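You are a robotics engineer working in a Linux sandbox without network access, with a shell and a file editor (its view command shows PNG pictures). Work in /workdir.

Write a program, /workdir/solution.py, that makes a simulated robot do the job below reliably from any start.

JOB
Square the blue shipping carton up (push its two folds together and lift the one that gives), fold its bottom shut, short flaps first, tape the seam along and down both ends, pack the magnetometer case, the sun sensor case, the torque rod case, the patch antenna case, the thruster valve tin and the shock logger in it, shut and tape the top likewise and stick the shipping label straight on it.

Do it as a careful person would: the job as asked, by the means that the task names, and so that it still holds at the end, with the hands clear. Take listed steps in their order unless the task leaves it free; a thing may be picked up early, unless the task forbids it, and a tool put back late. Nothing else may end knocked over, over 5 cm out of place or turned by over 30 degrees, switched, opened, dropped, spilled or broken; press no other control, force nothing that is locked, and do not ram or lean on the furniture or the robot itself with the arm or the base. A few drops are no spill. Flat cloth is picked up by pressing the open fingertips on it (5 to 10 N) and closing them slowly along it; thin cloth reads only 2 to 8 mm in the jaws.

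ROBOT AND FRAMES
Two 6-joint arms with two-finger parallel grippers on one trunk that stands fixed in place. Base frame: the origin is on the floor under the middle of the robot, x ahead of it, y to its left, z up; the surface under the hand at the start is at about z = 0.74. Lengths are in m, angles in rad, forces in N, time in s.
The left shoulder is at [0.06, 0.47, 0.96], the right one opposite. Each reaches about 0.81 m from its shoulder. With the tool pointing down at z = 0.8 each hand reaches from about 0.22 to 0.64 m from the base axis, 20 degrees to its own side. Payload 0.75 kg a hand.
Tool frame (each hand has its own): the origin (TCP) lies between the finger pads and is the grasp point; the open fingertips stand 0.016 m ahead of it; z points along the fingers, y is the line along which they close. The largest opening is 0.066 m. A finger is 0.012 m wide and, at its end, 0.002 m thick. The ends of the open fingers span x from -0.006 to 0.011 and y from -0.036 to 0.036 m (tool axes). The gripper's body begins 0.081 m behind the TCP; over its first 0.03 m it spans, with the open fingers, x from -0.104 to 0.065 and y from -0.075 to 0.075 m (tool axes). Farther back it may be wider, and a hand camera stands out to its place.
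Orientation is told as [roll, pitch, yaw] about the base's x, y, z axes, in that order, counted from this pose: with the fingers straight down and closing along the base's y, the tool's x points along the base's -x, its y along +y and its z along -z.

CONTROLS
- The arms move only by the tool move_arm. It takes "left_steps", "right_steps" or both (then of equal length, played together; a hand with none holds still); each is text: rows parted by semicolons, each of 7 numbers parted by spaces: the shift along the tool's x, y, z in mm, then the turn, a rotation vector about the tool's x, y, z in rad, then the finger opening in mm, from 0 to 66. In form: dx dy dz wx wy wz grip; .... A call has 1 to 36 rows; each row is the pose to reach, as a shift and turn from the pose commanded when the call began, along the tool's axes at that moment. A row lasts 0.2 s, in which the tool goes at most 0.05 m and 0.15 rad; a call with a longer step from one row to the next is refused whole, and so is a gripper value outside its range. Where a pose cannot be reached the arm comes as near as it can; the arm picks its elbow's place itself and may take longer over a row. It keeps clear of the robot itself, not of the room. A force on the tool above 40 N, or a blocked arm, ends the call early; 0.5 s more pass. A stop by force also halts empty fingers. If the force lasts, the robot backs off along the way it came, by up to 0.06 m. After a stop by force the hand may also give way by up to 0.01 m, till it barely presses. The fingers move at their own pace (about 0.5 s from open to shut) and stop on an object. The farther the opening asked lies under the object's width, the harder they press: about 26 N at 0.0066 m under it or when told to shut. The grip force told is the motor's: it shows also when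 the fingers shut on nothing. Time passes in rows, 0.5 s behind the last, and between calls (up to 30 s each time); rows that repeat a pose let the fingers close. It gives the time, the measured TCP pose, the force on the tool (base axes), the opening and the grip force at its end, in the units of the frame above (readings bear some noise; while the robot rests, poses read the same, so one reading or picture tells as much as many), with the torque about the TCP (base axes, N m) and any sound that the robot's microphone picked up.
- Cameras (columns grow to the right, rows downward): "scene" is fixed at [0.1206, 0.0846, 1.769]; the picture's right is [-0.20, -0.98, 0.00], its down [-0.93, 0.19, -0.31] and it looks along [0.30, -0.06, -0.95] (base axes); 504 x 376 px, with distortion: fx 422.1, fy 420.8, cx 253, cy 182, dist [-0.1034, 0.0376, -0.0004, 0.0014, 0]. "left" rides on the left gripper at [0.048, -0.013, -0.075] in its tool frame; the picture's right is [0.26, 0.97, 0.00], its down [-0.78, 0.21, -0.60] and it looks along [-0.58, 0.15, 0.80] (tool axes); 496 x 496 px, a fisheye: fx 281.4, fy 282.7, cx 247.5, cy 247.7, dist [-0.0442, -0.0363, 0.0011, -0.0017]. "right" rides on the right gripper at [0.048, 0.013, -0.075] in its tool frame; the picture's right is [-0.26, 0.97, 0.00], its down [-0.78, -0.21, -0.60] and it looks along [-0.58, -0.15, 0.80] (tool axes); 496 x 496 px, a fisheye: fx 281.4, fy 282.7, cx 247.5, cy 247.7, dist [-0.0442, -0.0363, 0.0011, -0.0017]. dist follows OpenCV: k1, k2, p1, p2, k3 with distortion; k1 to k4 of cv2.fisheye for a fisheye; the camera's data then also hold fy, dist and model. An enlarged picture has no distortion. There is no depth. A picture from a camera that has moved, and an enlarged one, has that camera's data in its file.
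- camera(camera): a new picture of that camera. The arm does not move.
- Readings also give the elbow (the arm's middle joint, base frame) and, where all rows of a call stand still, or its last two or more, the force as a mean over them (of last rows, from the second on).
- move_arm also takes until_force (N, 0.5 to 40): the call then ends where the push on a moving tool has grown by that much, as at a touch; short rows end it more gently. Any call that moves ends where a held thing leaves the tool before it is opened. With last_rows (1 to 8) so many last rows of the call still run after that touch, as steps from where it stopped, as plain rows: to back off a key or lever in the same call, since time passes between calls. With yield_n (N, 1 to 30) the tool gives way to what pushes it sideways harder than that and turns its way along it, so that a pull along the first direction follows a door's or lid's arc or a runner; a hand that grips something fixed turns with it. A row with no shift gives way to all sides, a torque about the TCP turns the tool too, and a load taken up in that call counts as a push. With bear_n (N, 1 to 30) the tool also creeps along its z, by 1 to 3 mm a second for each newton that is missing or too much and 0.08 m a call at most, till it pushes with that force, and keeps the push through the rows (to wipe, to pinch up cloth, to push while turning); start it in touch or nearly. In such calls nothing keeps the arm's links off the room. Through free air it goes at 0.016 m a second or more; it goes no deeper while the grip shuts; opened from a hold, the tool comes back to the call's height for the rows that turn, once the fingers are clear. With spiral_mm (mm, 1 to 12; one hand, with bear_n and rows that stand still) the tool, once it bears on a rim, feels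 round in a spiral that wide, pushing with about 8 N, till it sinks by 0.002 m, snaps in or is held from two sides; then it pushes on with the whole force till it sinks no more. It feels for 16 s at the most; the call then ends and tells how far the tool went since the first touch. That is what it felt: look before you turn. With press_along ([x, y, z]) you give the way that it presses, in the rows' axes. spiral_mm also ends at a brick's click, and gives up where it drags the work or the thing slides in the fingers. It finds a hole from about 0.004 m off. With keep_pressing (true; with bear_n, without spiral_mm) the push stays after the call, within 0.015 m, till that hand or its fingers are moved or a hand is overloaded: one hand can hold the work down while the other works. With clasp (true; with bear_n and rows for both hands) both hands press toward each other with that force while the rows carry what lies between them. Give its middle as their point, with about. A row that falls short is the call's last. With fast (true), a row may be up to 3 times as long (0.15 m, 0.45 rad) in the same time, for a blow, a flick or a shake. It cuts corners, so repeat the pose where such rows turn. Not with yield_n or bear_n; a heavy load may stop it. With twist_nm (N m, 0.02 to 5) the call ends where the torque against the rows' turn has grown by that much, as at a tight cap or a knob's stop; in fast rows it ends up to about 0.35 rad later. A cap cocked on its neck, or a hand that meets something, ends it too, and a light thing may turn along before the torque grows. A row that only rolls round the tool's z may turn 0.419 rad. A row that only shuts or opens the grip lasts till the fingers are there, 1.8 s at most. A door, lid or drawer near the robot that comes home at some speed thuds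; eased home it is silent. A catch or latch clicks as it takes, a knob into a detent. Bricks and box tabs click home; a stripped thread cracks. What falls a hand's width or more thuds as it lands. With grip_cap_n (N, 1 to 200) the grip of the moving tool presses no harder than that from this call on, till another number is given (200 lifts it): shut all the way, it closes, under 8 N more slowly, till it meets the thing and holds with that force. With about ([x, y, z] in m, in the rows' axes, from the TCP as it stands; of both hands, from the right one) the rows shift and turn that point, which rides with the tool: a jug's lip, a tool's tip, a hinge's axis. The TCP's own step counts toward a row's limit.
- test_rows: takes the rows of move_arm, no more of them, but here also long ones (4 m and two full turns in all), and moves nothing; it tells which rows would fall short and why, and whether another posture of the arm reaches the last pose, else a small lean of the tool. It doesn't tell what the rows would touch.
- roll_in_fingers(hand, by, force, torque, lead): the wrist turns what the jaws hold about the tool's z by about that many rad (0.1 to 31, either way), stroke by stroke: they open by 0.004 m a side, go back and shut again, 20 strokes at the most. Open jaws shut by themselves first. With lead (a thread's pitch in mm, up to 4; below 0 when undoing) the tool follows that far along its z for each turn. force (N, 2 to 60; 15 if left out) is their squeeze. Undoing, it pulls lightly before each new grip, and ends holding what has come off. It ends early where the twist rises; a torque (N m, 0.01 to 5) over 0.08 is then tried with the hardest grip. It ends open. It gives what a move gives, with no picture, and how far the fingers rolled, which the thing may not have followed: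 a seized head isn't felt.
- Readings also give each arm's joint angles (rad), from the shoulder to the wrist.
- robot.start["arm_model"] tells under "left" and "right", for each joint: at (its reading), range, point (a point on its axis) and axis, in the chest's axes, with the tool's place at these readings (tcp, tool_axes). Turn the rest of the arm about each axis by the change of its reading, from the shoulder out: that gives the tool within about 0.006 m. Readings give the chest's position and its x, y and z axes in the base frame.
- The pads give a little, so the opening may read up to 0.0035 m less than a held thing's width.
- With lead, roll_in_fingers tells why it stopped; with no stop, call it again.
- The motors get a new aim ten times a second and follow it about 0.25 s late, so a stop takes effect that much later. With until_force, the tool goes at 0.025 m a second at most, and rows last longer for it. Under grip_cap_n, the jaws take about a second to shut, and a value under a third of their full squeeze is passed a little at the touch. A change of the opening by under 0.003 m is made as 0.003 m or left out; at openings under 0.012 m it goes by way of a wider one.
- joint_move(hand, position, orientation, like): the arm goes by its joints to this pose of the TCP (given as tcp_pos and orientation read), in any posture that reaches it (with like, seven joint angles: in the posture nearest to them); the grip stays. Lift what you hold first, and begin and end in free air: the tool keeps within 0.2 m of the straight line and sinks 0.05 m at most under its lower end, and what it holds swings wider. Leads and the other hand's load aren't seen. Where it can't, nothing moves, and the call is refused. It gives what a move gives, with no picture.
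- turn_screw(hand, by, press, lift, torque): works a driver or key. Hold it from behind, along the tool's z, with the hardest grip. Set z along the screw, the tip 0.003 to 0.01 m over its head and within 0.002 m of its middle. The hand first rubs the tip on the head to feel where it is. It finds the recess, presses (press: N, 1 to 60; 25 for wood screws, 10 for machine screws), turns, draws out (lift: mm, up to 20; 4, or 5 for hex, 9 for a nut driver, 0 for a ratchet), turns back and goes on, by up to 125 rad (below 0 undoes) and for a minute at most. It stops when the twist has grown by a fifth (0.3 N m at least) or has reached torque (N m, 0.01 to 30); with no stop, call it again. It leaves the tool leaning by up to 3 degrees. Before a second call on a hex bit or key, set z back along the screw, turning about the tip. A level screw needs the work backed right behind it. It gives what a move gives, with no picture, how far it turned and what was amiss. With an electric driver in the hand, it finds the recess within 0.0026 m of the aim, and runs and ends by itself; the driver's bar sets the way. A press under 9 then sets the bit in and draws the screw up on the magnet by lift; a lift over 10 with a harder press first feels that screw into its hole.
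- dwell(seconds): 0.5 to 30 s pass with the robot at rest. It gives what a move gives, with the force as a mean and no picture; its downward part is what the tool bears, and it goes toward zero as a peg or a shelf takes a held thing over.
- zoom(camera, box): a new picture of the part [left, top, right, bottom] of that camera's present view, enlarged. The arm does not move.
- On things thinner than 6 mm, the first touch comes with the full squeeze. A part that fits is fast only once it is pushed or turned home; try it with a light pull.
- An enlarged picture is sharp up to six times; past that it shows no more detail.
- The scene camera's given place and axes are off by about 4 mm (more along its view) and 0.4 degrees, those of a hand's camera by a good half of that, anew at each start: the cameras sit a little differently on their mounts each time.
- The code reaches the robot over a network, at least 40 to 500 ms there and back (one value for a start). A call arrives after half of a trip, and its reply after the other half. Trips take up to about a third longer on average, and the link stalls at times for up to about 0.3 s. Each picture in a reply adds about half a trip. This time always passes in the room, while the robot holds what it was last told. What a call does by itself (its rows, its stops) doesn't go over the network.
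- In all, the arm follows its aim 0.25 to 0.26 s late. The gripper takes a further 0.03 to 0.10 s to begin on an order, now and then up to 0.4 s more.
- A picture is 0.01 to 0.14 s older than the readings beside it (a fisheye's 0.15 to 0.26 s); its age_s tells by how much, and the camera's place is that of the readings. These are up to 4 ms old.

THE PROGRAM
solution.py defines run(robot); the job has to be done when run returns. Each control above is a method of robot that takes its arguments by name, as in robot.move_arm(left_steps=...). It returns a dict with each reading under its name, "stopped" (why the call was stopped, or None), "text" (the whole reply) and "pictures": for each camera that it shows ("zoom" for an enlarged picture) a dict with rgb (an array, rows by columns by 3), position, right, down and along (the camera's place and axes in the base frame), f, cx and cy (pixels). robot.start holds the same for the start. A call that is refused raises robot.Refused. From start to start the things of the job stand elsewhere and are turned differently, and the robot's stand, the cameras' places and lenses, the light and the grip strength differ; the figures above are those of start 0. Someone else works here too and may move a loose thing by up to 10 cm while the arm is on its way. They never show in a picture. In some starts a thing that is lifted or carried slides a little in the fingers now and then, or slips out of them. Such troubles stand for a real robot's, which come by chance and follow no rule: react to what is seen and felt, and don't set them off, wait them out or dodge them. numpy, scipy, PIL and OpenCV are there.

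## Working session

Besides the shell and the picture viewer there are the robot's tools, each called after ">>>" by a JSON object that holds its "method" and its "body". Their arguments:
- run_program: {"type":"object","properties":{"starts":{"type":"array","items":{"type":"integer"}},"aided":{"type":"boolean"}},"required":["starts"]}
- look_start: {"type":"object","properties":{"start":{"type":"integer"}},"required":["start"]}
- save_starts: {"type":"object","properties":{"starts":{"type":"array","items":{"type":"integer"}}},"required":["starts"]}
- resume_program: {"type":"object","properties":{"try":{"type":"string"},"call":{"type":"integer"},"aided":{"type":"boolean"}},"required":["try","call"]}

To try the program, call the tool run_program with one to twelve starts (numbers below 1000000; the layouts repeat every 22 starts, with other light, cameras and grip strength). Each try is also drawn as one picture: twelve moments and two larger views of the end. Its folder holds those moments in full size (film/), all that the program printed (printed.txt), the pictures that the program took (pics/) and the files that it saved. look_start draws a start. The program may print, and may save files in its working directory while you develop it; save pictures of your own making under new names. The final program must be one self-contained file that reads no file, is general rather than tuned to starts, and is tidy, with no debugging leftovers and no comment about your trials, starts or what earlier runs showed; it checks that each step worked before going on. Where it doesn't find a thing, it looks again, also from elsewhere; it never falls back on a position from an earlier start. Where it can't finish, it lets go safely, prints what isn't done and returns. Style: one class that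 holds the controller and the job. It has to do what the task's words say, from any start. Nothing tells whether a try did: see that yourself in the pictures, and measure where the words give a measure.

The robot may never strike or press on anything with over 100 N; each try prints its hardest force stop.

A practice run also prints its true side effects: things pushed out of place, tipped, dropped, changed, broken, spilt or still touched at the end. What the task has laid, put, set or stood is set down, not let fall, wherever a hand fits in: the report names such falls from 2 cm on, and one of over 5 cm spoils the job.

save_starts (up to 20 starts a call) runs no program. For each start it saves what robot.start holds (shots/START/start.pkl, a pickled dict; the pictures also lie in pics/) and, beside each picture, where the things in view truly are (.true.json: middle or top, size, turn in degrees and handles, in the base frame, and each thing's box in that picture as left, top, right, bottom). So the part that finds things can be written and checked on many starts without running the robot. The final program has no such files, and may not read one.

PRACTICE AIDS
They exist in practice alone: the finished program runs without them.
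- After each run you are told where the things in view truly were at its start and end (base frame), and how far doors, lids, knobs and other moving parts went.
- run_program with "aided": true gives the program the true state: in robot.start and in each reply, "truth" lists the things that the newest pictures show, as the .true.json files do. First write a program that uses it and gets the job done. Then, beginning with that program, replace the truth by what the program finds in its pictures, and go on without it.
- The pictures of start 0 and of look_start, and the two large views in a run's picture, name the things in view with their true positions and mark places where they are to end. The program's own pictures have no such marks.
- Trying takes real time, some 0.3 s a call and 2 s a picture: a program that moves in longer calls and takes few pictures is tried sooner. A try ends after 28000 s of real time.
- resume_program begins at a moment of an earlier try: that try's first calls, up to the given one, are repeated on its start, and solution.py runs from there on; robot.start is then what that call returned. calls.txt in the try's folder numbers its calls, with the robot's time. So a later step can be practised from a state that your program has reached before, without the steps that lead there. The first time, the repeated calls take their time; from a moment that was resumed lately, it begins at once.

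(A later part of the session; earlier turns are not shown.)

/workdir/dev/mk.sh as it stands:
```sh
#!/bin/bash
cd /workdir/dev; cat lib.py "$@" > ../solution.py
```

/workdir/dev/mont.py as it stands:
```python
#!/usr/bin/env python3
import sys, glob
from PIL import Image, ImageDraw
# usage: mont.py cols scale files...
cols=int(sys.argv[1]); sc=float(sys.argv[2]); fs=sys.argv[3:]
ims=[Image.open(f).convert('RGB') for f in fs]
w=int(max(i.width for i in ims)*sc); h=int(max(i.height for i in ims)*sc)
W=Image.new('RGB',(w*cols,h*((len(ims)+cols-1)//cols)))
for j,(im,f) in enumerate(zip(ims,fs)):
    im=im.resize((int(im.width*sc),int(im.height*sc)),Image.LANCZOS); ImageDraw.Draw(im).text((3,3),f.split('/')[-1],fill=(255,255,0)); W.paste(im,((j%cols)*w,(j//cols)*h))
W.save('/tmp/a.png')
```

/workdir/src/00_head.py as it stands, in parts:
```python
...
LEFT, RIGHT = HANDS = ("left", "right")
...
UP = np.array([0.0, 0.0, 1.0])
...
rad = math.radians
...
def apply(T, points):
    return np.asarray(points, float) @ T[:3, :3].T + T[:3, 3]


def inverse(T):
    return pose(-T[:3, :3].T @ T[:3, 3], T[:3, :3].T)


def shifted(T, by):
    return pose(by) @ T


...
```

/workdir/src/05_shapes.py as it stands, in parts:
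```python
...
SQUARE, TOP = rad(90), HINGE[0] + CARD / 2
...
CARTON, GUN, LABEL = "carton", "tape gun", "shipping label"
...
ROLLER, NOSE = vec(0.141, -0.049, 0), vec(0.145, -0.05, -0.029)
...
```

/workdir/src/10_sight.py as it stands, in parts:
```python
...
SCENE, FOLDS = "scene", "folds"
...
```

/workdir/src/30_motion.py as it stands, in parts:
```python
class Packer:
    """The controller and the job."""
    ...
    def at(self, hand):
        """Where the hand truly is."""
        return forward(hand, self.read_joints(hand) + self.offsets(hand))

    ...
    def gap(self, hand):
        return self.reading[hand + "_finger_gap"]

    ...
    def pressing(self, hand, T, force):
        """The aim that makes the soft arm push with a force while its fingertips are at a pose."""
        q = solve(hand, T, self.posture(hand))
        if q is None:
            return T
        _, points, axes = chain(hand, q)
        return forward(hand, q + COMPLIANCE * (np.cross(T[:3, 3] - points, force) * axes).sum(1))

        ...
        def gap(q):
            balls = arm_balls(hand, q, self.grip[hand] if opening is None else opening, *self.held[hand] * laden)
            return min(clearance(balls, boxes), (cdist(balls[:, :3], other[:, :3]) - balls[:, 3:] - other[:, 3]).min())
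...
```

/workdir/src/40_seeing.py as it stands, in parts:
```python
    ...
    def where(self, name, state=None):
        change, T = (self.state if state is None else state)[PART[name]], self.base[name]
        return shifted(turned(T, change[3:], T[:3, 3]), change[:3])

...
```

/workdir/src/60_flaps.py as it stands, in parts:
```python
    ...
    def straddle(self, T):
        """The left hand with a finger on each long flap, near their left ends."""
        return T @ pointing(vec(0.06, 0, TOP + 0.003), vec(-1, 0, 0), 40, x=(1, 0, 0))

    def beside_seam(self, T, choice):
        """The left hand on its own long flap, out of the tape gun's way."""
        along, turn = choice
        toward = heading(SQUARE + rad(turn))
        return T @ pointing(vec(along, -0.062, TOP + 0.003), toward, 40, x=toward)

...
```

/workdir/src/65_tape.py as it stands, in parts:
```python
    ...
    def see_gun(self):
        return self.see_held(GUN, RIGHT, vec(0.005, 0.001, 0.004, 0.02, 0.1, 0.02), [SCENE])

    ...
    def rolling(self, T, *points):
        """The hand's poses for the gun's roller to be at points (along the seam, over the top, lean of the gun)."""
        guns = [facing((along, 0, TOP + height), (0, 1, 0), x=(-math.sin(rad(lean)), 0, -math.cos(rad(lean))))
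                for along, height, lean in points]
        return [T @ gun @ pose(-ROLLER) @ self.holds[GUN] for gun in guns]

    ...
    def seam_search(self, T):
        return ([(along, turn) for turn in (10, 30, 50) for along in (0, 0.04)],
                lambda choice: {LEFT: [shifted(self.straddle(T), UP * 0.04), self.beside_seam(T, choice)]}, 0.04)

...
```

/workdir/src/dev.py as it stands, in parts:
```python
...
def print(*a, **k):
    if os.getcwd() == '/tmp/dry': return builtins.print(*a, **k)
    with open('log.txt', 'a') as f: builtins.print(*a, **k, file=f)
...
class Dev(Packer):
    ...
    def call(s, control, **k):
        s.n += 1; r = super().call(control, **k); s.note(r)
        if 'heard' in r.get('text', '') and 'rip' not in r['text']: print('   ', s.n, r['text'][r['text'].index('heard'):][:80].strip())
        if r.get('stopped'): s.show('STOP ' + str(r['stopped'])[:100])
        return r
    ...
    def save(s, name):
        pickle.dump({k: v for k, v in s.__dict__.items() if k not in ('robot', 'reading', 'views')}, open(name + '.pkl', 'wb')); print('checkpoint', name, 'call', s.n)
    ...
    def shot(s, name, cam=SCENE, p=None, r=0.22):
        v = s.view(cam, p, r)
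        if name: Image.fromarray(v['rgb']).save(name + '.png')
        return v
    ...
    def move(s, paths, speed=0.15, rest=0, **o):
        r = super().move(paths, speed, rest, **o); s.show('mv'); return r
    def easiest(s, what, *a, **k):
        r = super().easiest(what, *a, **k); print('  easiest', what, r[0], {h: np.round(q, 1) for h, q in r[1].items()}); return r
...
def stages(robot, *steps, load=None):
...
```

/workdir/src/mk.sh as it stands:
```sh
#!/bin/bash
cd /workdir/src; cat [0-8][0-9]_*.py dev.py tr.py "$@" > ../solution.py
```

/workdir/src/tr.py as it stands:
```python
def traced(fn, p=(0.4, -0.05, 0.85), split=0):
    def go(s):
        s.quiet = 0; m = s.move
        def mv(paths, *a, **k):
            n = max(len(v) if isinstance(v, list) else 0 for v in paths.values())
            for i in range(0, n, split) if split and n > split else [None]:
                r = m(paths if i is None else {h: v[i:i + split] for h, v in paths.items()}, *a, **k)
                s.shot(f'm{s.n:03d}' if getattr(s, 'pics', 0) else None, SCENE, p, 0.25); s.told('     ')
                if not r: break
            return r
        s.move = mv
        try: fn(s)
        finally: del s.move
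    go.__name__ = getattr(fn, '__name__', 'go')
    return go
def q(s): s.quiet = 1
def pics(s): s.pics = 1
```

View /tmp/b.png

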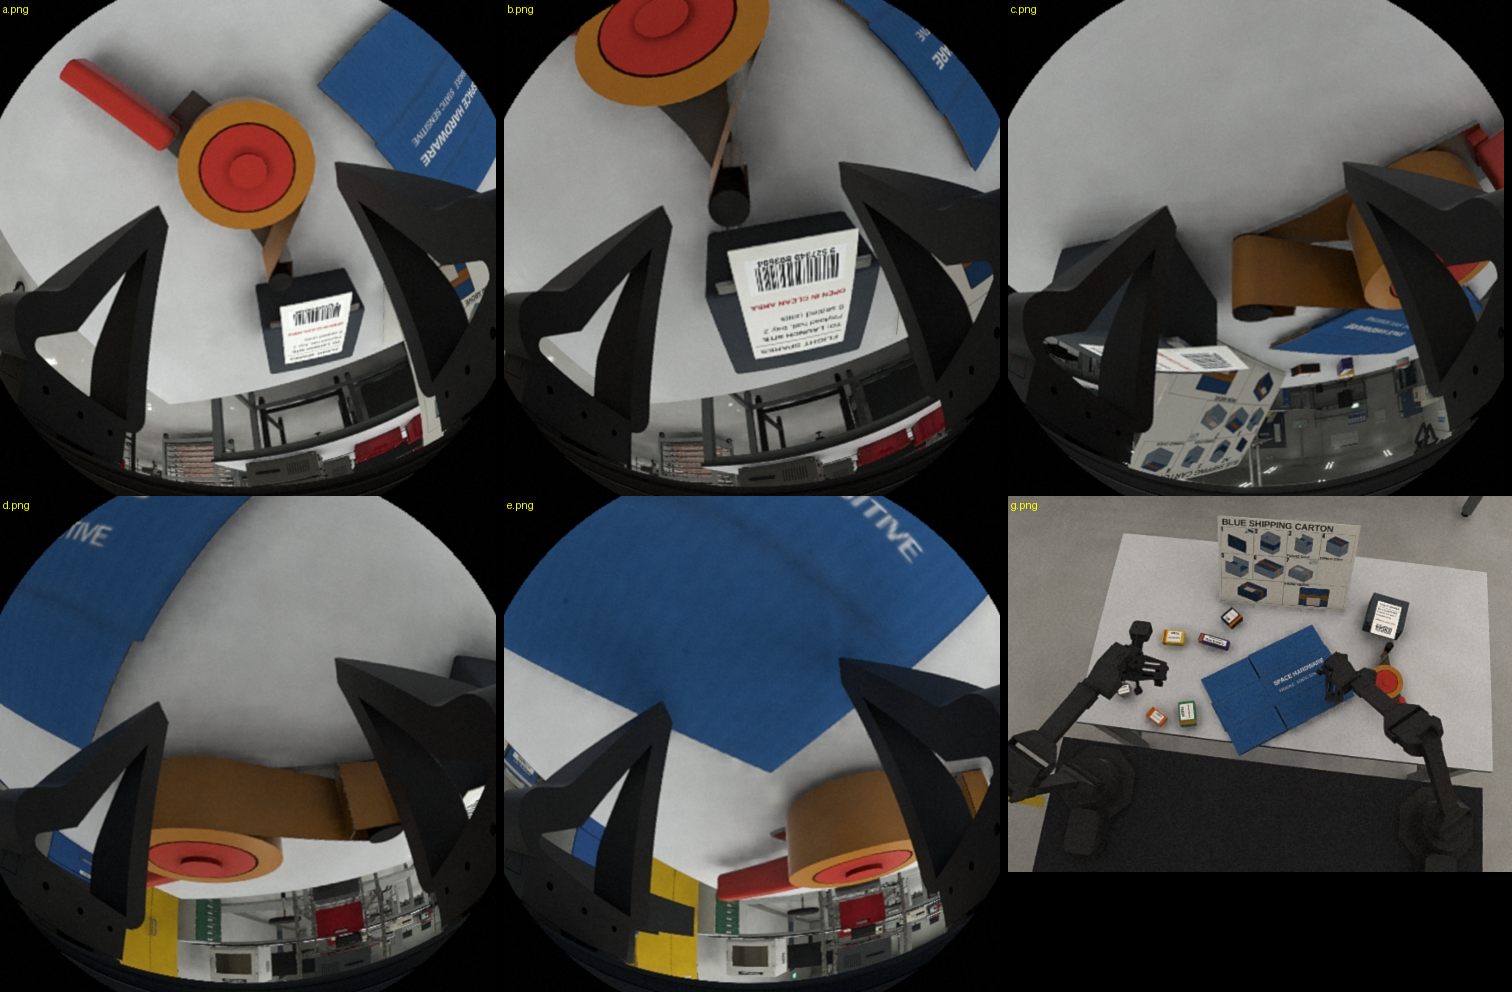

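View /tmp/a.png

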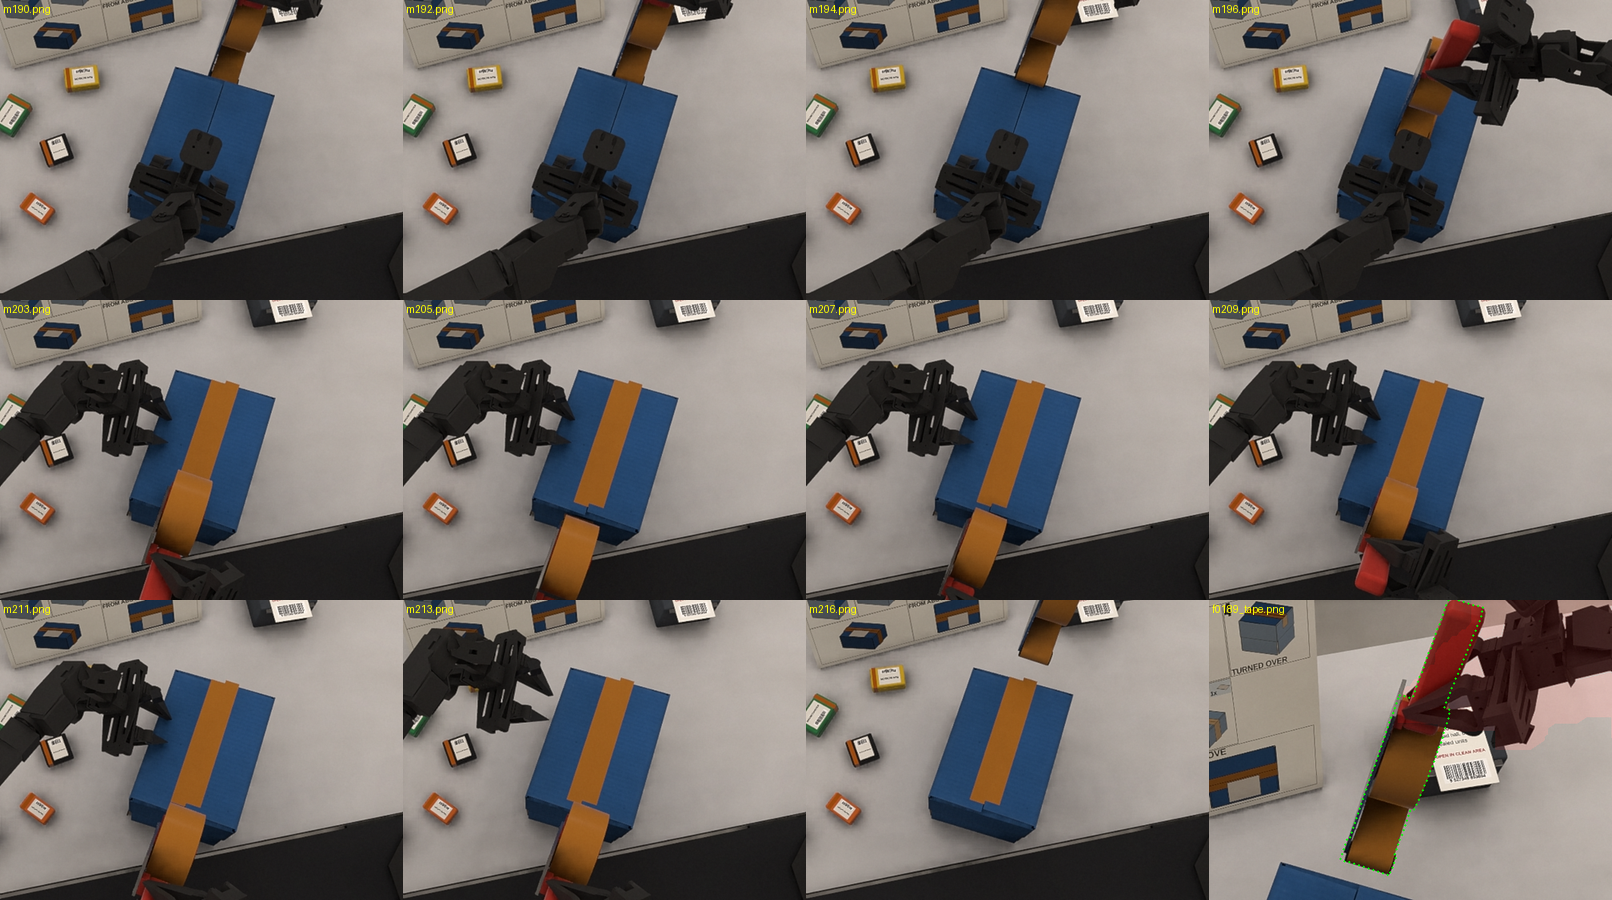

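```bash
cd /workdir/runs; for r in 012_start2 043_start2 044_start2; do echo "#### $r"; tail -n 45 $r/solution.py | grep -n -A40 "^def run\|^def t" | tail -22 | cut -c1-260; cat $r/printed.txt | cut -c1-210 | tail -22; done
```

```text
#### 012_start2
24-def hview(s, h, name, p, r): return s.snap(h, name, boxat(handcam(s, h), p, r))
25-Base.hview = hview
26:def run(robot):
27-    s = Base(robot); s.n=21
28-    s.snap('scene')
29-    c=s.truth['carton']; C=V(*c['centre']); C[2]=0.74; a=rad(c['yaw']); ex=V(math.cos(a),math.sin(a),0); ey=np.cross(UP,ex)
30-    def T(t): return frame(ex*math.sin(rad(t))-UP*math.cos(rad(t)), y=-ex)
31-    s.grip={'left':0,'right':0}
32-    s.cmd={'left':(V(0.457,0.199,0.749)-V(15.3,23,6.6)/1000,T(25)),'right':(V(0.352,-0.206,0.786)+V(6.8,22.7,23.6)/1000,T(-22))}
33-    def poses(t,sh,tl,tr,r=0.17):
34-        L=C-ex*(0.122-sh); L[2]=0.736
35-        H=C+ex*(0.12+sh); H[2]=0.7435
36-        return at(L,T(tl)),at(H+r*(ex*math.cos(rad(t))+UP*math.sin(rad(t))),T(tr))
37-    def run_(seq,name):
38-        P=[poses(*q) for q in seq]
39-        s.play({'left':[p[0] for p in P],'right':[p[1] for p in P]}); s.show(); s.view(name,C+ex*0.08+UP*0.05,0.24); print(seq[-1],s.truth['carton']['tilt'], s.joints())
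40-    run_([(t,0.01,25,-22-(t-20),0.155) for t in range(22,45,3)],'a')
41-    run_([(t,0.01+(t-45)*0.002,25+(t-45)*0.5,-45-(t-45)*0.5,0.158) for t in range(47,75,3)],'b')
42-    run_([(t,0.01+(t-45)*0.002,25+(t-45)*0.5,-45-(t-45)*0.5,0.158) for t in range(77,93,3)],'c')
43-    s.save('c2')
44-    s.go(right=(s.cmd['right'][0]+ex*0.15,None),step=0.015); s.view('d',C+ex*0.08+UP*0.05,0.24); print(s.joints())
45-    s.call('dwell',seconds=10); s.view('e',C+ex*0.08+UP*0.05,0.24); print(s.joints())
[23] t=26.9  | l [0.463 0.206 0.752] e[ 6.  14.9  1.3] r[ 1.1 -0.3  2.9] F[-3.  11.1  1. ] g0.0 | r [ 0.362 -0.174  0.856] e[ 1.6 -4.3 -4.8] r[-0.6  0.   1.9] F[ 1.8 -4.9  2.7] g0.0
Traceback (most recent call last):
  File "solution.py", line 191, in run
    run_([(t,0.01,25,-22-(t-20),0.155) for t in range(22,45,3)],'a')
    ~~~~^^^^^^^^^^^^^^^^^^^^^^^^^^^^^^^^^^^^^^^^^^^^^^^^^^^^^^^^^^^^
  File "solution.py", line 190, in run_
    s.play({'left':[p[0] for p in P],'right':[p[1] for p in P]}); s.show(); s.view(name,C+ex*0.08+UP*0.05,0.24); print(seq[-1],s.truth['carton']['tilt'], s.joints())
                                                                            ~~~~~~^^^^^^^^^^^^^^^^^^^^^^^^^^^^^
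  File "solution.py", line 161, in view
    def view(s, name, p, r=0.25): return s.snap('scene', name, boxat(s.scene, p, r))
                                                               ~~~~~^^^^^^^^^^^^^^^
  File "solution.py", line 149, in boxat
    u = project(c, p)[0]; k = c['f'] * r / np.linalg.norm(np.asarray(p) - c['position'])
        ~~~~~~~^^^^^^
  File "solution.py", line 123, in project
    P = np.atleast_2d(np.asarray(P, float)) - c['position']
                                              ~^^^^^^^^^^^^
TypeError: 'NoneType' object is not subscriptable
#### 043_start2
35:def run(robot):
36-    s = Dev(robot); s.restore('/workdir/runs/042_start2/t3.pkl'); C, u = s.C, s.u; w = -np.cross(UP, u)
37-    W = lambda a, b, t=0: gunpose(C + u * a + UP * b - w * 0.002, u, rad(t)) @ s.H
38-    s.move({RIGHT: W(0.14, -0.025, 45)}, speed=0.04)
39-    for a in (0.128, 0.122, 0.116, 0.112): s.move({RIGHT: W(a, -0.025, 45)}, speed=0.02); s.show()
40-    s.rep(None); print(s.reading['text'][-200:])
41-    s.move({RIGHT: W(0.19, -0.025, 45)}, speed=0.05); s.rep('a', C + u * 0.12, 0.1)
42-    s.move({RIGHT: [W(0.14, -0.005, 45)]}, speed=0.05)
43-    s.move({RIGHT: [W(0.114, -0.005, 45)]}, speed=0.02); s.show()
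44-    s.move({RIGHT: [W(0.114, -0.06, 45)]}, speed=0.02); s.rep(None); print(s.reading['text'][-200:])
45-    s.move({RIGHT: W(0.19, -0.05, 45)}, speed=0.05); s.rep('b', C + u * 0.12, 0.1); s.save('t4')
[230] t=390  | l [0.423 0.011 0.933] e[ 0 -2 14] F[-4  3 11] g40.1 | r [0.197 0.114 1.056] e[-2  1 -2] F[-1 10 -4] g21.7
[231] t=391  | l [0.423 0.011 0.933] e[ 0 -2 14] F[-2  2 12] g40.1 | r [0.198 0.112 1.057] e[-5  3 -2] F[-3 10 -3] g21.7
[232] t=392  | l [0.423 0.011 0.933] e[ 0 -2 14] F[-2  2 11] g40.0 | r [0.199 0.11  1.058] e[-9  4  0] F[-6 12 -2] g21.7
[233] t=393  | l [0.424 0.011 0.933] e[ 0 -2 14] F[-1  2 12] g39.9 | r [0.2   0.108 1.06 ] e[-11   4   1] F[-4  7 -4] g21.8
[233] t=393  | l [0.424 0.011 0.933] e[ 0 -2 14] F[-1  2 12] g39.9 | r [0.2   0.108 1.06 ] e[-11   4   1] F[-4  7 -4] g21.8
 carton ([0.338, -0.115, 0.876], -34.0, 90) lw=92 rw=92 bw=88 ltf=-0 rbf=91 lbf=93 bbf=90 btf=0 rtf=0 fbf=90 ftf=1 gun ([0.226, 0.068, 1.031], -34.0, 89)
-0.284, 1.2029]
right joints allow a turn about the tool's z of: [2.443, -3.665]
chest position: [-0.0003, 0.0001, 0.9602]
chest axes: [[1.0, 0.0, 0.0002], [0.0, 1.0, -0.0001], [-0.0002, 0.0001, 1.0]]
[235] t=396  | l [0.424 0.011 0.933] e[ 0 -2 14] F[-3  2 12] g40.1 | r [0.145 0.147 1.059] e[-2  0  0] F[  3 -11  -8] g21.8
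a carton ([0.338, -0.115, 0.876], -34.0, 90) lw=92 rw=92 bw=88 ltf=-0 rbf=91 lbf=93 bbf=90 btf=0 rtf=0 fbf=90 ftf=1 gun ([0.17, 0.106, 1.031], -35.0, 89)
[238] t=400  | l [0.424 0.011 0.933] e[ 0 -2 14] F[-1  2 11] g40.0 | r [0.202 0.109 1.076] e[-8  4 -2] F[-3 12 -3] g21.8
[239] t=403  | l [0.425 0.011 0.933] e[ 1 -2 14] F[ 0  1 11] g39.7 | r [0.2   0.109 1.027] e[-10   4   4] F[-6  5  3] g21.9
 carton ([0.339, -0.115, 0.876], -33.0, 90) lw=92 rw=92 bw=88 ltf=-0 rbf=91 lbf=93 bbf=90 btf=0 rtf=0 fbf=90 ftf=1 gun ([0.225, 0.069, 0.999], -35.0, 89)
ight joints allow a turn about the tool's z of: [2.269, -3.665]
chest position: [-0.0003, 0.0001, 0.9602]
chest axes: [[1.0, 0.0, 0.0003], [0.0, 1.0, -0.0001], [-0.0003, 0.0001, 1.0]]
heard: rip, snap
[241] t=406  | l [0.425 0.011 0.933] e[ 1 -2 14] F[-2  2 12] g40.0 | r [0.144 0.147 1.034] e[-3  0  0] F[ 2 -9 -5] g21.9
b carton ([0.339, -0.115, 0.876], -33.0, 90) lw=92 rw=92 bw=88 ltf=-0 rbf=91 lbf=93 bbf=90 btf=0 rtf=0 fbf=90 ftf=1 gun ([0.168, 0.105, 1.006], -37.0, 88)
checkpoint t4 call 242
#### 044_start2
36:def run(robot):
37-    s = Dev(robot); s.restore('/workdir/runs/042_start2/t3.pkl'); C, u = s.C, s.u; w = -np.cross(UP, u)
38-    W = lambda a, b, t=0: gunpose(C + u * a + UP * b - w * 0.002, u, rad(t)) @ s.H
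39-    t = 60
40-    s.move({RIGHT: [W(0.17, 0.0, t), W(0.135, 0.0, t)]}, speed=0.05)
41-    s.move({RIGHT: [W(0.116, 0.0, t)]}, speed=0.02); s.show()
42-    for b in range(8, 65, 8):
43-        s.move({RIGHT: [W(0.116, -b / 1000, t)]}, speed=0.02); s.show(str(b))
44-    print([k for k in s.reading]); s.rep(None)
45-    s.move({RIGHT: W(0.19, -0.05, t)}, speed=0.05); s.rep('b', C + u * 0.125 - UP * 0.03, 0.06); s.save('t4')
    230 heard: rip
[230] t=390  | l [0.424 0.011 0.933] e[ 0 -2 14] F[-2  3 12] g39.9 | r [0.168 0.129 1.046] e[-10   3  -2] F[-5 14 -4] g21.8
[231] t=392 8 | l [0.424 0.011 0.933] e[ 0 -2 14] F[-1  2 11] g39.9 | r [0.169 0.13  1.038] e[-9  3 -2] F[-4  3 -2] g21.8
[232] t=393 16 | l [0.424 0.011 0.933] e[ 0 -2 14] F[-2  2 12] g39.9 | r [0.169 0.129 1.031] e[-9  3 -2] F[-5  4 -2] g21.9
    233 heard: rip
[233] t=394 24 | l [0.424 0.011 0.933] e[ 0 -2 14] F[-1  1 12] g39.9 | r [0.169 0.129 1.021] e[-9  3 -3] F[-5  3 -2] g21.9
[234] t=395 32 | l [0.424 0.011 0.933] e[ 0 -2 14] F[-2  2 11] g39.9 | r [0.169 0.129 1.014] e[-9  2 -2] F[-4  4 -1] g21.9
[235] t=396 40 | l [0.424 0.011 0.933] e[ 0 -2 14] F[-1  2 12] g39.8 | r [0.169 0.128 1.007] e[-9  2 -2] F[-4  3  0] g21.9
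[236] t=398 48 | l [0.424 0.011 0.933] e[ 1 -2 14] F[-1  2 12] g39.9 | r [0.169 0.129 0.999] e[-9  2 -2] F[-4  3 -2] g21.9
[237] t=399 56 | l [0.424 0.011 0.933] e[ 1 -2 14] F[-1  2 12] g39.9 | r [0.169 0.129 0.991] e[-9  3 -2] F[-5  3 -1] g21.9
[238] t=400 64 | l [0.424 0.011 0.933] e[ 1 -2 14] F[ 0  2 13] g39.9 | r [0.169 0.129 0.983] e[-9  3 -2] F[-5  4 -2] g21.9
['stopped', 'text', 'time', 'left_tcp_pos', 'left_orientation', 'left_force', 'left_ft_torque', 'left_finger_gap', 'left_grip_force', 'left_joint angles', 'left_elbow', 'right_tcp_pos', 'right_orientation', 'ri
[238] t=400  | l [0.424 0.011 0.933] e[ 1 -2 14] F[ 0  2 13] g39.9 | r [0.169 0.129 0.983] e[-9  3 -2] F[-5  4 -2] g21.9
 carton ([0.339, -0.115, 0.876], -33.0, 90) lw=92 rw=92 bw=88 ltf=-0 rbf=91 lbf=93 bbf=90 btf=0 rtf=0 fbf=90 ftf=1 gun ([0.199, 0.085, 0.966], -34.0, 89)
[240] t=402  | l [0.424 0.011 0.933] e[ 1 -2 15] F[ 0  2 11] g40.0 | r [0.116 0.166 0.998] e[-1 -2  0] F[  4 -12  -5] g21.9
b carton ([0.339, -0.115, 0.876], -33.0, 90) lw=92 rw=92 bw=88 ltf=-0 rbf=91 lbf=93 bbf=90 btf=0 rtf=0 fbf=90 ftf=1 gun ([0.144, 0.121, 0.983], -36.0, 89)
checkpoint t4 call 241
```

```bash
cd /workdir/src; python3 - <<'E'
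s=open('dev.py').read()
s=s.replace("""if 'heard' in r.get('text', '') and 'rip' not in r['text']: print('   ', s.n, r['text'][r['text'].index('heard'):][:80].strip())""","""if 'heard' in r.get('text', ''): print('      <%d %s>' % (s.n, r['text'][r['text'].index('heard'):][7:80].split('\\n')[0].strip()))""")
open('dev.py','w').write(s)
E
cp y.py ychain.py
cat > t1.py <<'E'
def R(s, *points, speed=0.025, pic=None):
    T = s.where(CARTON); Packer.move(s, {RIGHT: s.rolling(T, *points)}, speed, rest=1)
    G = inverse(T) @ s.at(RIGHT) @ inverse(s.holds[GUN]); p = apply(G, ROLLER) - (0, 0, TOP)
    print(points[-1], 'roller', np.round(p * 1000).astype(int), 'lean %.0f roll %.0f yaw %.0f' % tuple(np.degrees([math.atan2(-G[0, 0], -G[2, 0]), math.asin(G[2, 2]), math.asin(G[0, 2])])), 'F', np.round(T[:3, :3].T @ s.reading['right_force']).astype(int), 'g%.1f' % (s.gap(RIGHT) * 1000))
    if pic: s.shot(pic, SCENE, apply(T, (p[0], 0, TOP)), 0.08)
def first(s):
    s.quiet = 1; s.see_gun(); T = s.where(CARTON); print(s.truth[GUN])
    R(s, (-0.16, -0.05, -15), (-0.14, -0.05, -15), speed=0.04)
    for u in (-0.13, -0.12, -0.11, -0.10): R(s, (u, -0.05, -15))
    for h in (-0.04, -0.03, -0.02, -0.01): R(s, (-0.10, h, -15))
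    R(s, (-0.138, -0.008, -15)); R(s, (-0.136, 0.016, -15)); R(s, (-0.115, 0.016, -15), pic='a')
    R(s, (-0.113, -0.005, -15)); R(s, (-0.06, -0.005, -8)); R(s, (-0.01, -0.005, 0), pic='b')
    choices, path, _ = s.seam_search(T)
    H = s.beside_seam(T, s.easiest("hold the carton", choices, path, CARTON, opening=0.04)[0])
    s.move({LEFT: [shifted(s.straddle(T), UP * 0.04), (shifted(H, UP * 0.04), 0.04)]}, 0.1)
    s.move({LEFT: s.pressing(LEFT, H, -UP * 10)}, 0.04)
    R(s, (0.03, -0.005, 20), pic='c')
def second(s):
    R(s, (0.05, -0.005, 30)); R(s, (0.07, -0.005, 40)); R(s, (0.08, -0.005, 48), pic='d')
    for h in (0.005, 0.012, 0.016, 0.02): R(s, (0.08, h, 48))
    for u in (0.09, 0.1, 0.12, 0.14): R(s, (u, 0.02, 48), pic='e%d' % (u * 100))
def run(robot): stages(robot, first, '>mid', second, load='gu')
E
./mk.sh t1.py; ./dry.py 0 | tail -5 | cut -c1-200
```

```text
  File "<string>", line 1560, in stages
  File "<string>", line 1618, in first
TypeError: R.__init__() got an unexpected keyword argument 'speed'

dry end 0 0
```

>>> {"method": "resume_program", "body": {"try": "074_start0", "call": 188, "aided": true}}

```text
start 0: the program ran to its end; ended at 444 s after 38 calls; force stops 0; side effects: ship carton back bottom is still touched; ship gun is still touched; picture: runs/075_start0/film.png
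truly, at the start (base frame, m): blue shipping carton middle [0.391, -0.018, 0.742], turned -96.0 degrees; magnetometer case middle [0.532, 0.235, 0.754], turned -41.0 degrees; blue shipping carton inside top [0.346, -0.013, 0.828], turned -96.0 degrees; sun sensor case middle [0.585, 0.082, 0.753], turned 87.0 degrees; torque rod case middle [0.401, 0.359, 0.754], turned -23.0 degrees; patch antenna case middle [0.442, 0.157, 0.751], turned 100.0 degrees; thruster valve tin middle [0.304, 0.316, 0.756], turned 8.0 degrees; shock logger middle [0.334, 0.212, 0.75], turned 44.0 degrees; shipping label middle [0.658, -0.363, 0.815], turned -92.0 degrees; blue shipping carton left wall middle [0.394, 0.017, 0.749], turned to 2.0 degrees (shut 90.0, open 0.0); blue shipping carton left top flap middle [0.484, 0.008, 0.749], turned to 0.0 degrees (shut 90.0, open 0.0); blue shipping carton left bottom flap middle [0.305, 0.026, 0.749], turned to 0.0 degrees (shut 90.0, open 0.0); blue shipping carton back bottom flap middle [0.28, -0.177, 0.752], turned to 0.0 degrees (shut 90.0, open 0.0); blue shipping carton front bottom flap middle [0.297, -0.008, 0.742], turned to 0.0 degrees (shut 90.0, open 0.0); blue shipping carton back wall middle [0.374, -0.187, 0.752], turned to 178.0 degrees (shut 90.0, open 0.0); blue shipping carton front top flap middle [0.484, -0.027, 0.742], turned to 0.0 degrees (shut 90.0, open 0.0)
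truly, at the end (base frame, m): blue shipping carton middle [0.304, -0.173, 0.876], turned -31.0 degrees; magnetometer case middle [0.532, 0.235, 0.754], turned -41.0 degrees; blue shipping carton inside top [0.349, -0.099, 0.921], turned -31.0 degrees; torque rod case middle [0.401, 0.359, 0.754], turned -23.0 degrees; patch antenna case middle [0.442, 0.157, 0.751], turned 100.0 degrees; thruster valve tin middle [0.304, 0.316, 0.756], turned 8.0 degrees; shock logger middle [0.334, 0.212, 0.75], turned 44.0 degrees; shipping label middle [0.658, -0.363, 0.815], turned -92.0 degrees; blue shipping carton back bottom flap middle [0.366, -0.058, 0.927], turned to 90.3 degrees (shut 90.0, open 0.0); blue shipping carton back wall middle [0.388, -0.021, 0.876], turned to 88.0 degrees (shut 90.0, open 0.0); red tape gun middle [0.17, 0.014, 1.085], turned -36.0 degrees; blue shipping carton left bottom flap middle [0.28, -0.055, 0.922], turned to 91.3 degrees (shut 90.0, open 0.0); blue shipping carton right bottom flap middle [0.413, -0.139, 0.923], turned to 90.5 degrees (shut 90.0, open 0.0); blue shipping carton front bottom flap middle [0.326, -0.136, 0.927], turned to 90.1 degrees (shut 90.0, open 0.0); blue shipping carton right wall middle [0.45, -0.16, 0.876], turned to 92.0 degrees (shut 90.0, open 0.0); blue shipping carton back top flap middle [0.39, -0.019, 0.783], turned to -3.4 degrees (shut 90.0, open 0.0)
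truly, parts that move: blue shipping carton left wall turns from 90 (shut) to 0 (open) degrees: 2 at the start, 2 to 92.1 on the way, 92.1 at the end; blue shipping carton left top flap turns from 90 (shut) to 0 (open) degrees: 0 at the start, -0.1 to 0 on the way, -0.1 at the end; blue shipping carton left bottom flap turns from 90 (shut) to 0 (open) degrees: 0 at the start, 0 to 91.4 on the way, 91.3 at the end; blue shipping carton back bottom flap turns from 90 (shut) to 0 (open) degrees: 0 at the start, 0 to 90.3 on the way, 90.3 at the end; blue shipping carton front bottom flap turns from 90 (shut) to 0 (open) degrees: 0 at the start, 0 to 90.3 on the way, 90.1 at the end; blue shipping carton back wall turns from 90 (shut) to 0 (open) degrees: 178 at the start, 87.9 to 178 on the way, 88 at the end; blue shipping carton front top flap turns from 90 (shut) to 0 (open) degrees: 0 at the start, 0 to 0 on the way, 0 at the end; blue shipping carton right bottom flap turns from 90 (shut) to 0 (open) degrees: 90.6 at the start, 90.5 to 90.6 on the way, 90.5 at the end
```

```bash
cd /workdir/src; cat ../runs/075_start0/log.txt | cut -c1-220; cd ../runs/075_start0; python3 ../../dev/mont.py 4 0.8 a.png b.png c.png d.png e9.png e10.png e12.png e14.png
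```

```text
from /workdir/runs/074_start0/gu.pkl
== first
{'name': 'red tape gun', 'centre': [0.564, -0.226, 1.029], 'size': [0.307, 0.125, 0.058], 'yaw': 147.0, 'tilt': 91, 'foot_top_z': [0.864, 1.193], 'handles': [[0.568, -0.23, 1.124]]}
(-0.14, -0.05, -15) roller [-144   -1  -51] lean -14 roll 0 yaw -0 F [-7 -6 -3] g21.8
(-0.13, -0.05, -15) roller [-134    0  -51] lean -14 roll -0 yaw -0 F [-6 -6 -3] g21.8
(-0.12, -0.05, -15) roller [-132    1  -51] lean -13 roll -0 yaw -0 F [-9 -5 -4] g21.8
(-0.11, -0.05, -15) roller [-127    1  -52] lean -12 roll -0 yaw -0 F [-10  -5  -3] g22.1
(-0.1, -0.05, -15) roller [-119    1  -52] lean -12 roll -0 yaw 0 F [-10  -6  -3] g22.7
(-0.1, -0.04, -15) roller [-118    2  -42] lean -12 roll -0 yaw -1 F [-4 -2 -8] g23.0
(-0.1, -0.03, -15) roller [-118    2  -33] lean -12 roll -0 yaw -1 F [-4 -1 -7] g23.0
(-0.1, -0.02, -15) roller [-118    1  -23] lean -12 roll -0 yaw -0 F [-4  0 -7] g23.0
(-0.1, -0.01, -15) roller [-118    1  -14] lean -12 roll -0 yaw -1 F [-4  1 -9] g23.0
(-0.138, -0.008, -15) roller [-143    1  -10] lean -14 roll 0 yaw -0 F [ 6  5 -7] g21.8
(-0.136, 0.016, -15) roller [-139    0   16] lean -14 roll 0 yaw -0 F [ 0  0 -8] g21.8
(-0.115, 0.016, -15) roller [-119    1   16] lean -14 roll -0 yaw -0 F [-6 -6 -2] g21.8
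      <203 rip>
(-0.113, -0.005, -15) roller [-111   -9   14] lean -16 roll -2 yaw 1 F [-7 -4  6] g21.8
      <204 rip, rip, rip>
(-0.06, -0.005, -8) roller [-61  -6  12] lean -8 roll -2 yaw 1 F [-5 -4  6] g21.8
      <205 rip, rip>
(-0.01, -0.005, 0) roller [-11  -6  11] lean 0 roll -2 yaw 1 F [-2 -5  4] g21.8
[207] t=414 mv | l [ 0.38  -0.039  0.971] e[1 0 0] F[ 7 -8  0] g40.0 | r [ 0.393 -0.097  1.124] e[-1 -1 17] F[4 3 4] g21.8/26
[208] t=417 mv | l [ 0.378 -0.039  0.929] e[ 2 -5 23] F[ 1  2 19] g38.9 | r [ 0.393 -0.097  1.124] e[-1 -1 17] F[3 1 2] g21.8/26
      <209 rip, rip>
(0.03, -0.005, 20) roller [26 -7 10] lean 21 roll -1 yaw -0 F [-2  5  0] g21.8
 truth ([0.304, -0.173, 0.876], -31.0, 90) lw=92 ltf=-0 lbf=91 bbf=90 fbf=90 bw=88 ftf=1 btf=-0 rw=92 rbf=90 rtf=0 gun [0.328, -0.079, 1.09] -35.0 89
== >mid
checkpoint mid call 210
== second
      <211 rip>
(0.05, -0.005, 30) roller [45 -6  9] lean 31 roll -1 yaw -1 F [-3  4  0] g21.8
      <212 rip>
(0.07, -0.005, 40) roller [66 -6  8] lean 41 roll -1 yaw -1 F [-4  5 -1] g21.8
(0.08, -0.005, 48) roller [75 -5  7] lean 49 roll -1 yaw -1 F [-6  4  1] g21.8
(0.08, 0.005, 48) roller [82 -1  8] lean 47 roll -0 yaw 0 F [-1  0 -5] g21.8
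(0.08, 0.012, 48) roller [86  0  9] lean 47 roll -0 yaw 0 F [ 0 -1 -7] g21.8
(0.08, 0.016, 48) roller [86  0 14] lean 47 roll -0 yaw 0 F [ 0 -1 -7] g21.8
(0.08, 0.02, 48) roller [86  0 18] lean 47 roll -0 yaw 0 F [ 0  0 -8] g21.8
(0.09, 0.02, 48) roller [95  0 18] lean 47 roll -0 yaw 0 F [-5  4 -6] g21.8
(0.1, 0.02, 48) roller [105   0  17] lean 47 roll -0 yaw 0 F [-5  5 -6] g21.8
(0.12, 0.02, 48) roller [125   0  17] lean 47 roll -0 yaw 0 F [-4  4 -6] g21.8
(0.14, 0.02, 48) roller [145   0  18] lean 47 roll -0 yaw 0 F [-4  5 -6] g21.8
 truth ([0.304, -0.173, 0.876], -31.0, 90) lw=92 ltf=-0 lbf=91 bbf=90 fbf=90 bw=88 ftf=1 btf=-0 rw=92 rbf=90 rtf=0 gun [0.17, 0.013, 1.085] -36.0 87
[226] t=444 end | l [ 0.378 -0.039  0.929] e[ 1 -5 22] F[-1  2 16] g39.2 | r [0.139 0.059 1.095] e[-1  0  1] F[ 1 -6 -6] g21.8/26
```

View /tmp/a.png

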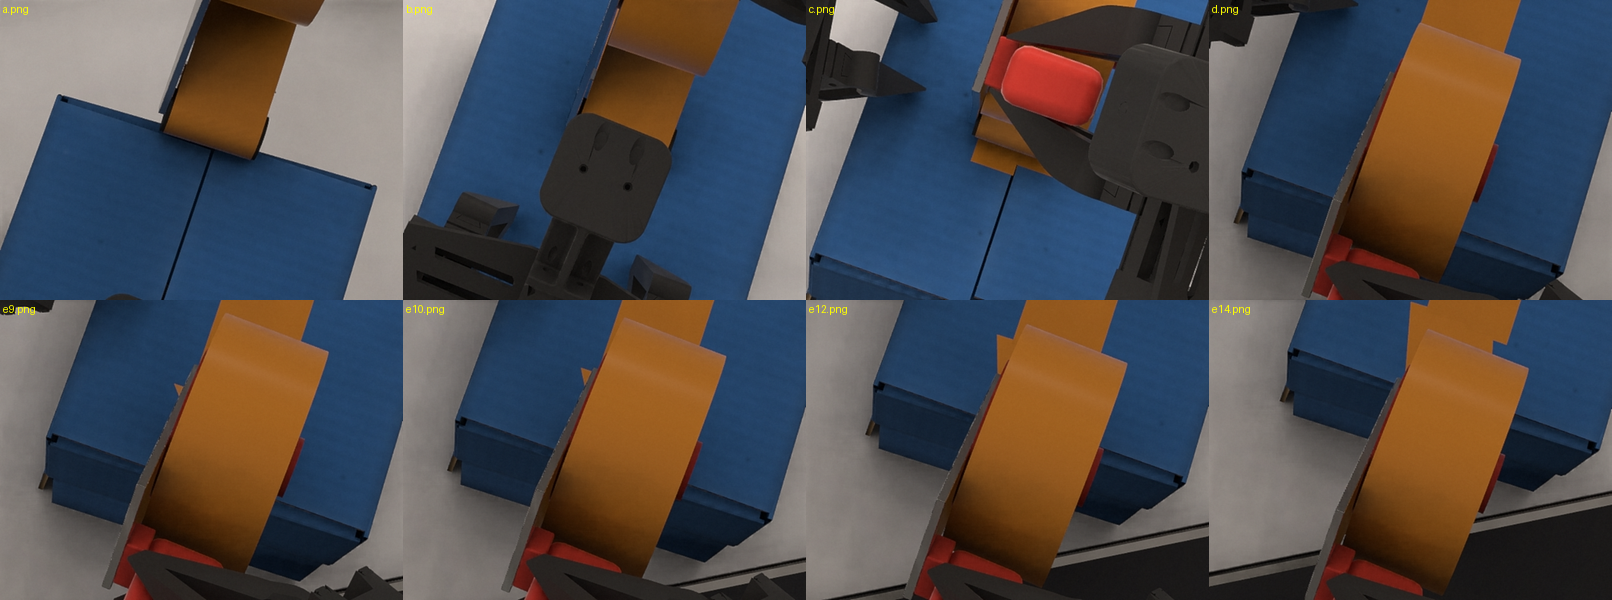

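```bash
cd /workdir/runs; python3 - <<'E'
from PIL import Image
a=Image.open('003_start7/b.png').crop((170,90,290,240)).resize((600,750),Image.BICUBIC)
b=Image.open('003_start7/d.png').crop((290,230,440,380)).resize((750,750),Image.BICUBIC)
c=Image.open('002_start7/gun.png').crop((180,10,270,120)).resize((613,750),Image.BICUBIC)
m=Image.new('RGB',(1963,750)); m.paste(a,(0,0)); m.paste(b,(600,0)); m.paste(c,(1350,0)); m.point(lambda v:min(255,int(255*(v/255)**0.7))).save('/tmp/a.png')
E
```

```text
(no output)
```

View /tmp/a.png

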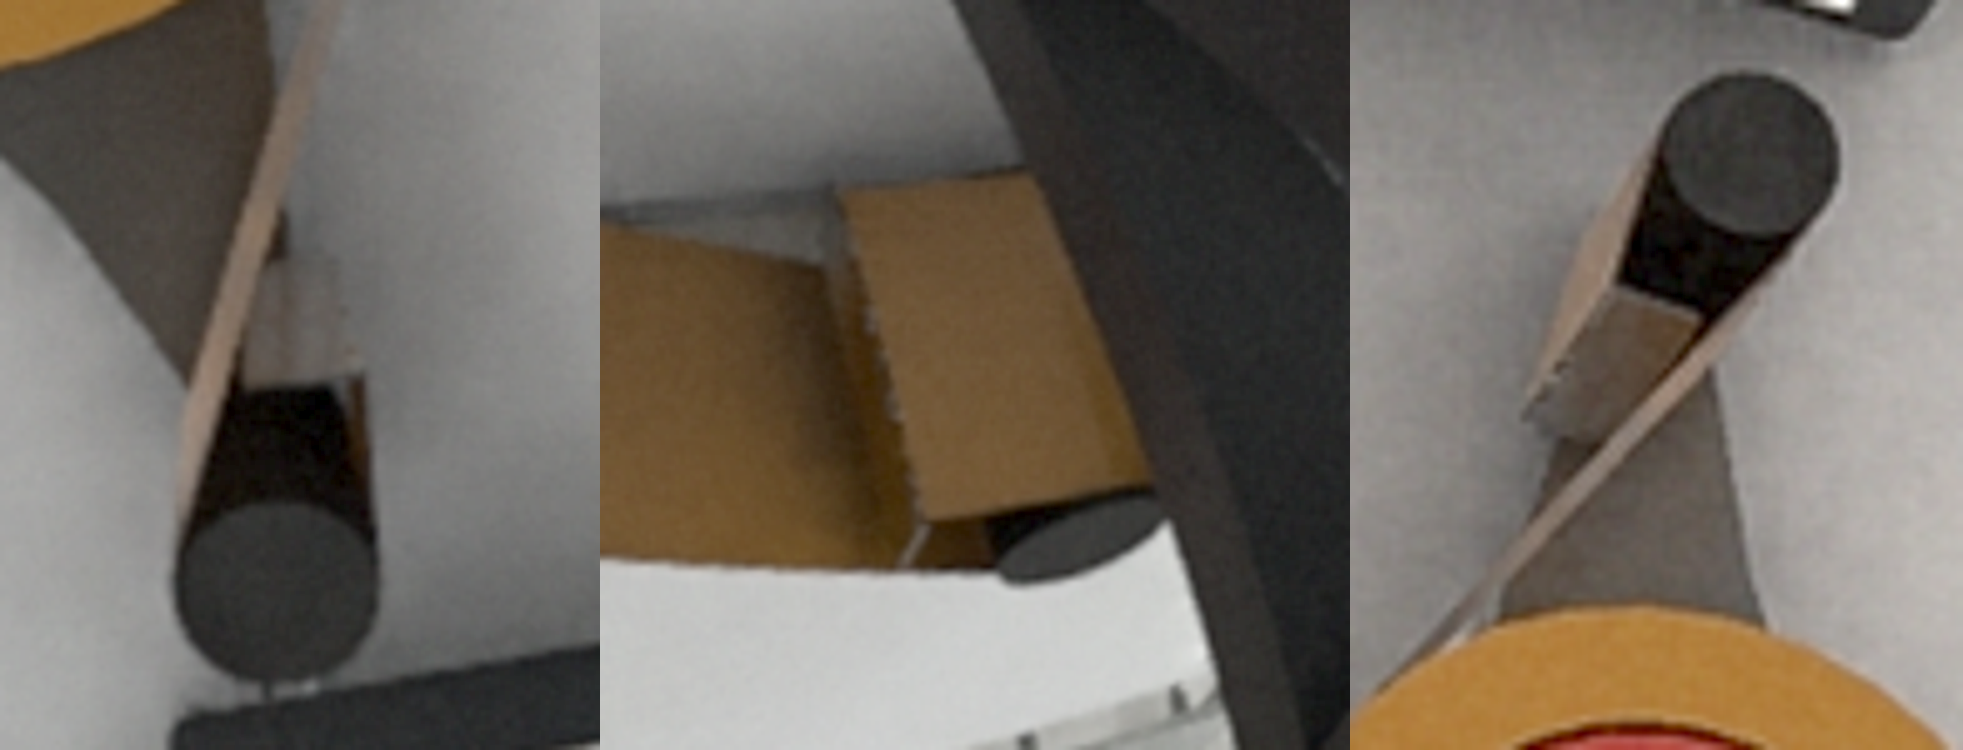

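```bash
cd /workdir/src; sed -i 's/def R(/def RR(/; s/\bR(s, /RR(s, /g' t1.py; sed -n '1,5p' t1.py > tlib.py; cat > t2.py <<'E'
def second(s):
    s.quiet = 1; T = s.where(CARTON)
    for p in (0.045, -0.007, 40), (0.065, -0.007, 50), (0.085, -0.007, 57), (0.105, -0.007, 64), (0.12, -0.007, 68): RR(s, p)
    for a in (20, 40, 60, 80): RR(s, (0.12 - 0.005 * math.sin(rad(a)), -0.003 - 0.004 * math.cos(rad(a)) - 0.004 * math.sin(rad(a)), 68))
    RR(s, (0.135, -0.007, 68)); RR(s, (0.135, -0.015, 68), pic='a')
    for h in (-0.015, -0.025, -0.035, -0.045, -0.055, -0.065): RR(s, (0.116, h, 68))
    s.shot('b', SCENE, apply(T, (0.12, 0, TOP)), 0.08)
    for t in (62, 56, 50, 45, 40, 35): RR(s, (0.116, -0.065, t))
    RR(s, (0.16, -0.065, 45)); RR(s, (0.16, 0.04, 45), (0.0, 0.04, 0), speed=0.08); s.shot('c', SCENE, apply(T, (0.12, 0, TOP)), 0.08)
def run(robot): stages(robot, second, '>e', load='mid')
E
./mk.sh tlib.py t2.py; ./dry.py 0 | tail -8 | cut -c1-200
```

```text
(0.116, -0.065, 45) roller [116   0 -65] lean 45 roll 0 yaw -0 F [ 0 -1  0] g0.0
(0.116, -0.065, 40) roller [116   0 -65] lean 40 roll 0 yaw -0 F [ 0 -1  0] g0.0
(0.116, -0.065, 35) roller [116   0 -65] lean 35 roll 0 yaw -0 F [ 0 -1  0] g0.0
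(0.16, -0.065, 45) roller [160   0 -65] lean 45 roll 0 yaw -0 F [ 0 -1  0] g0.0
(0.0, 0.04, 0) roller [ 0  0 40] lean -0 roll -0 yaw -0 F [ 0 -1  0] g0.0
== >e
checkpoint e call 238
dry end 0 49.90000000000002
```

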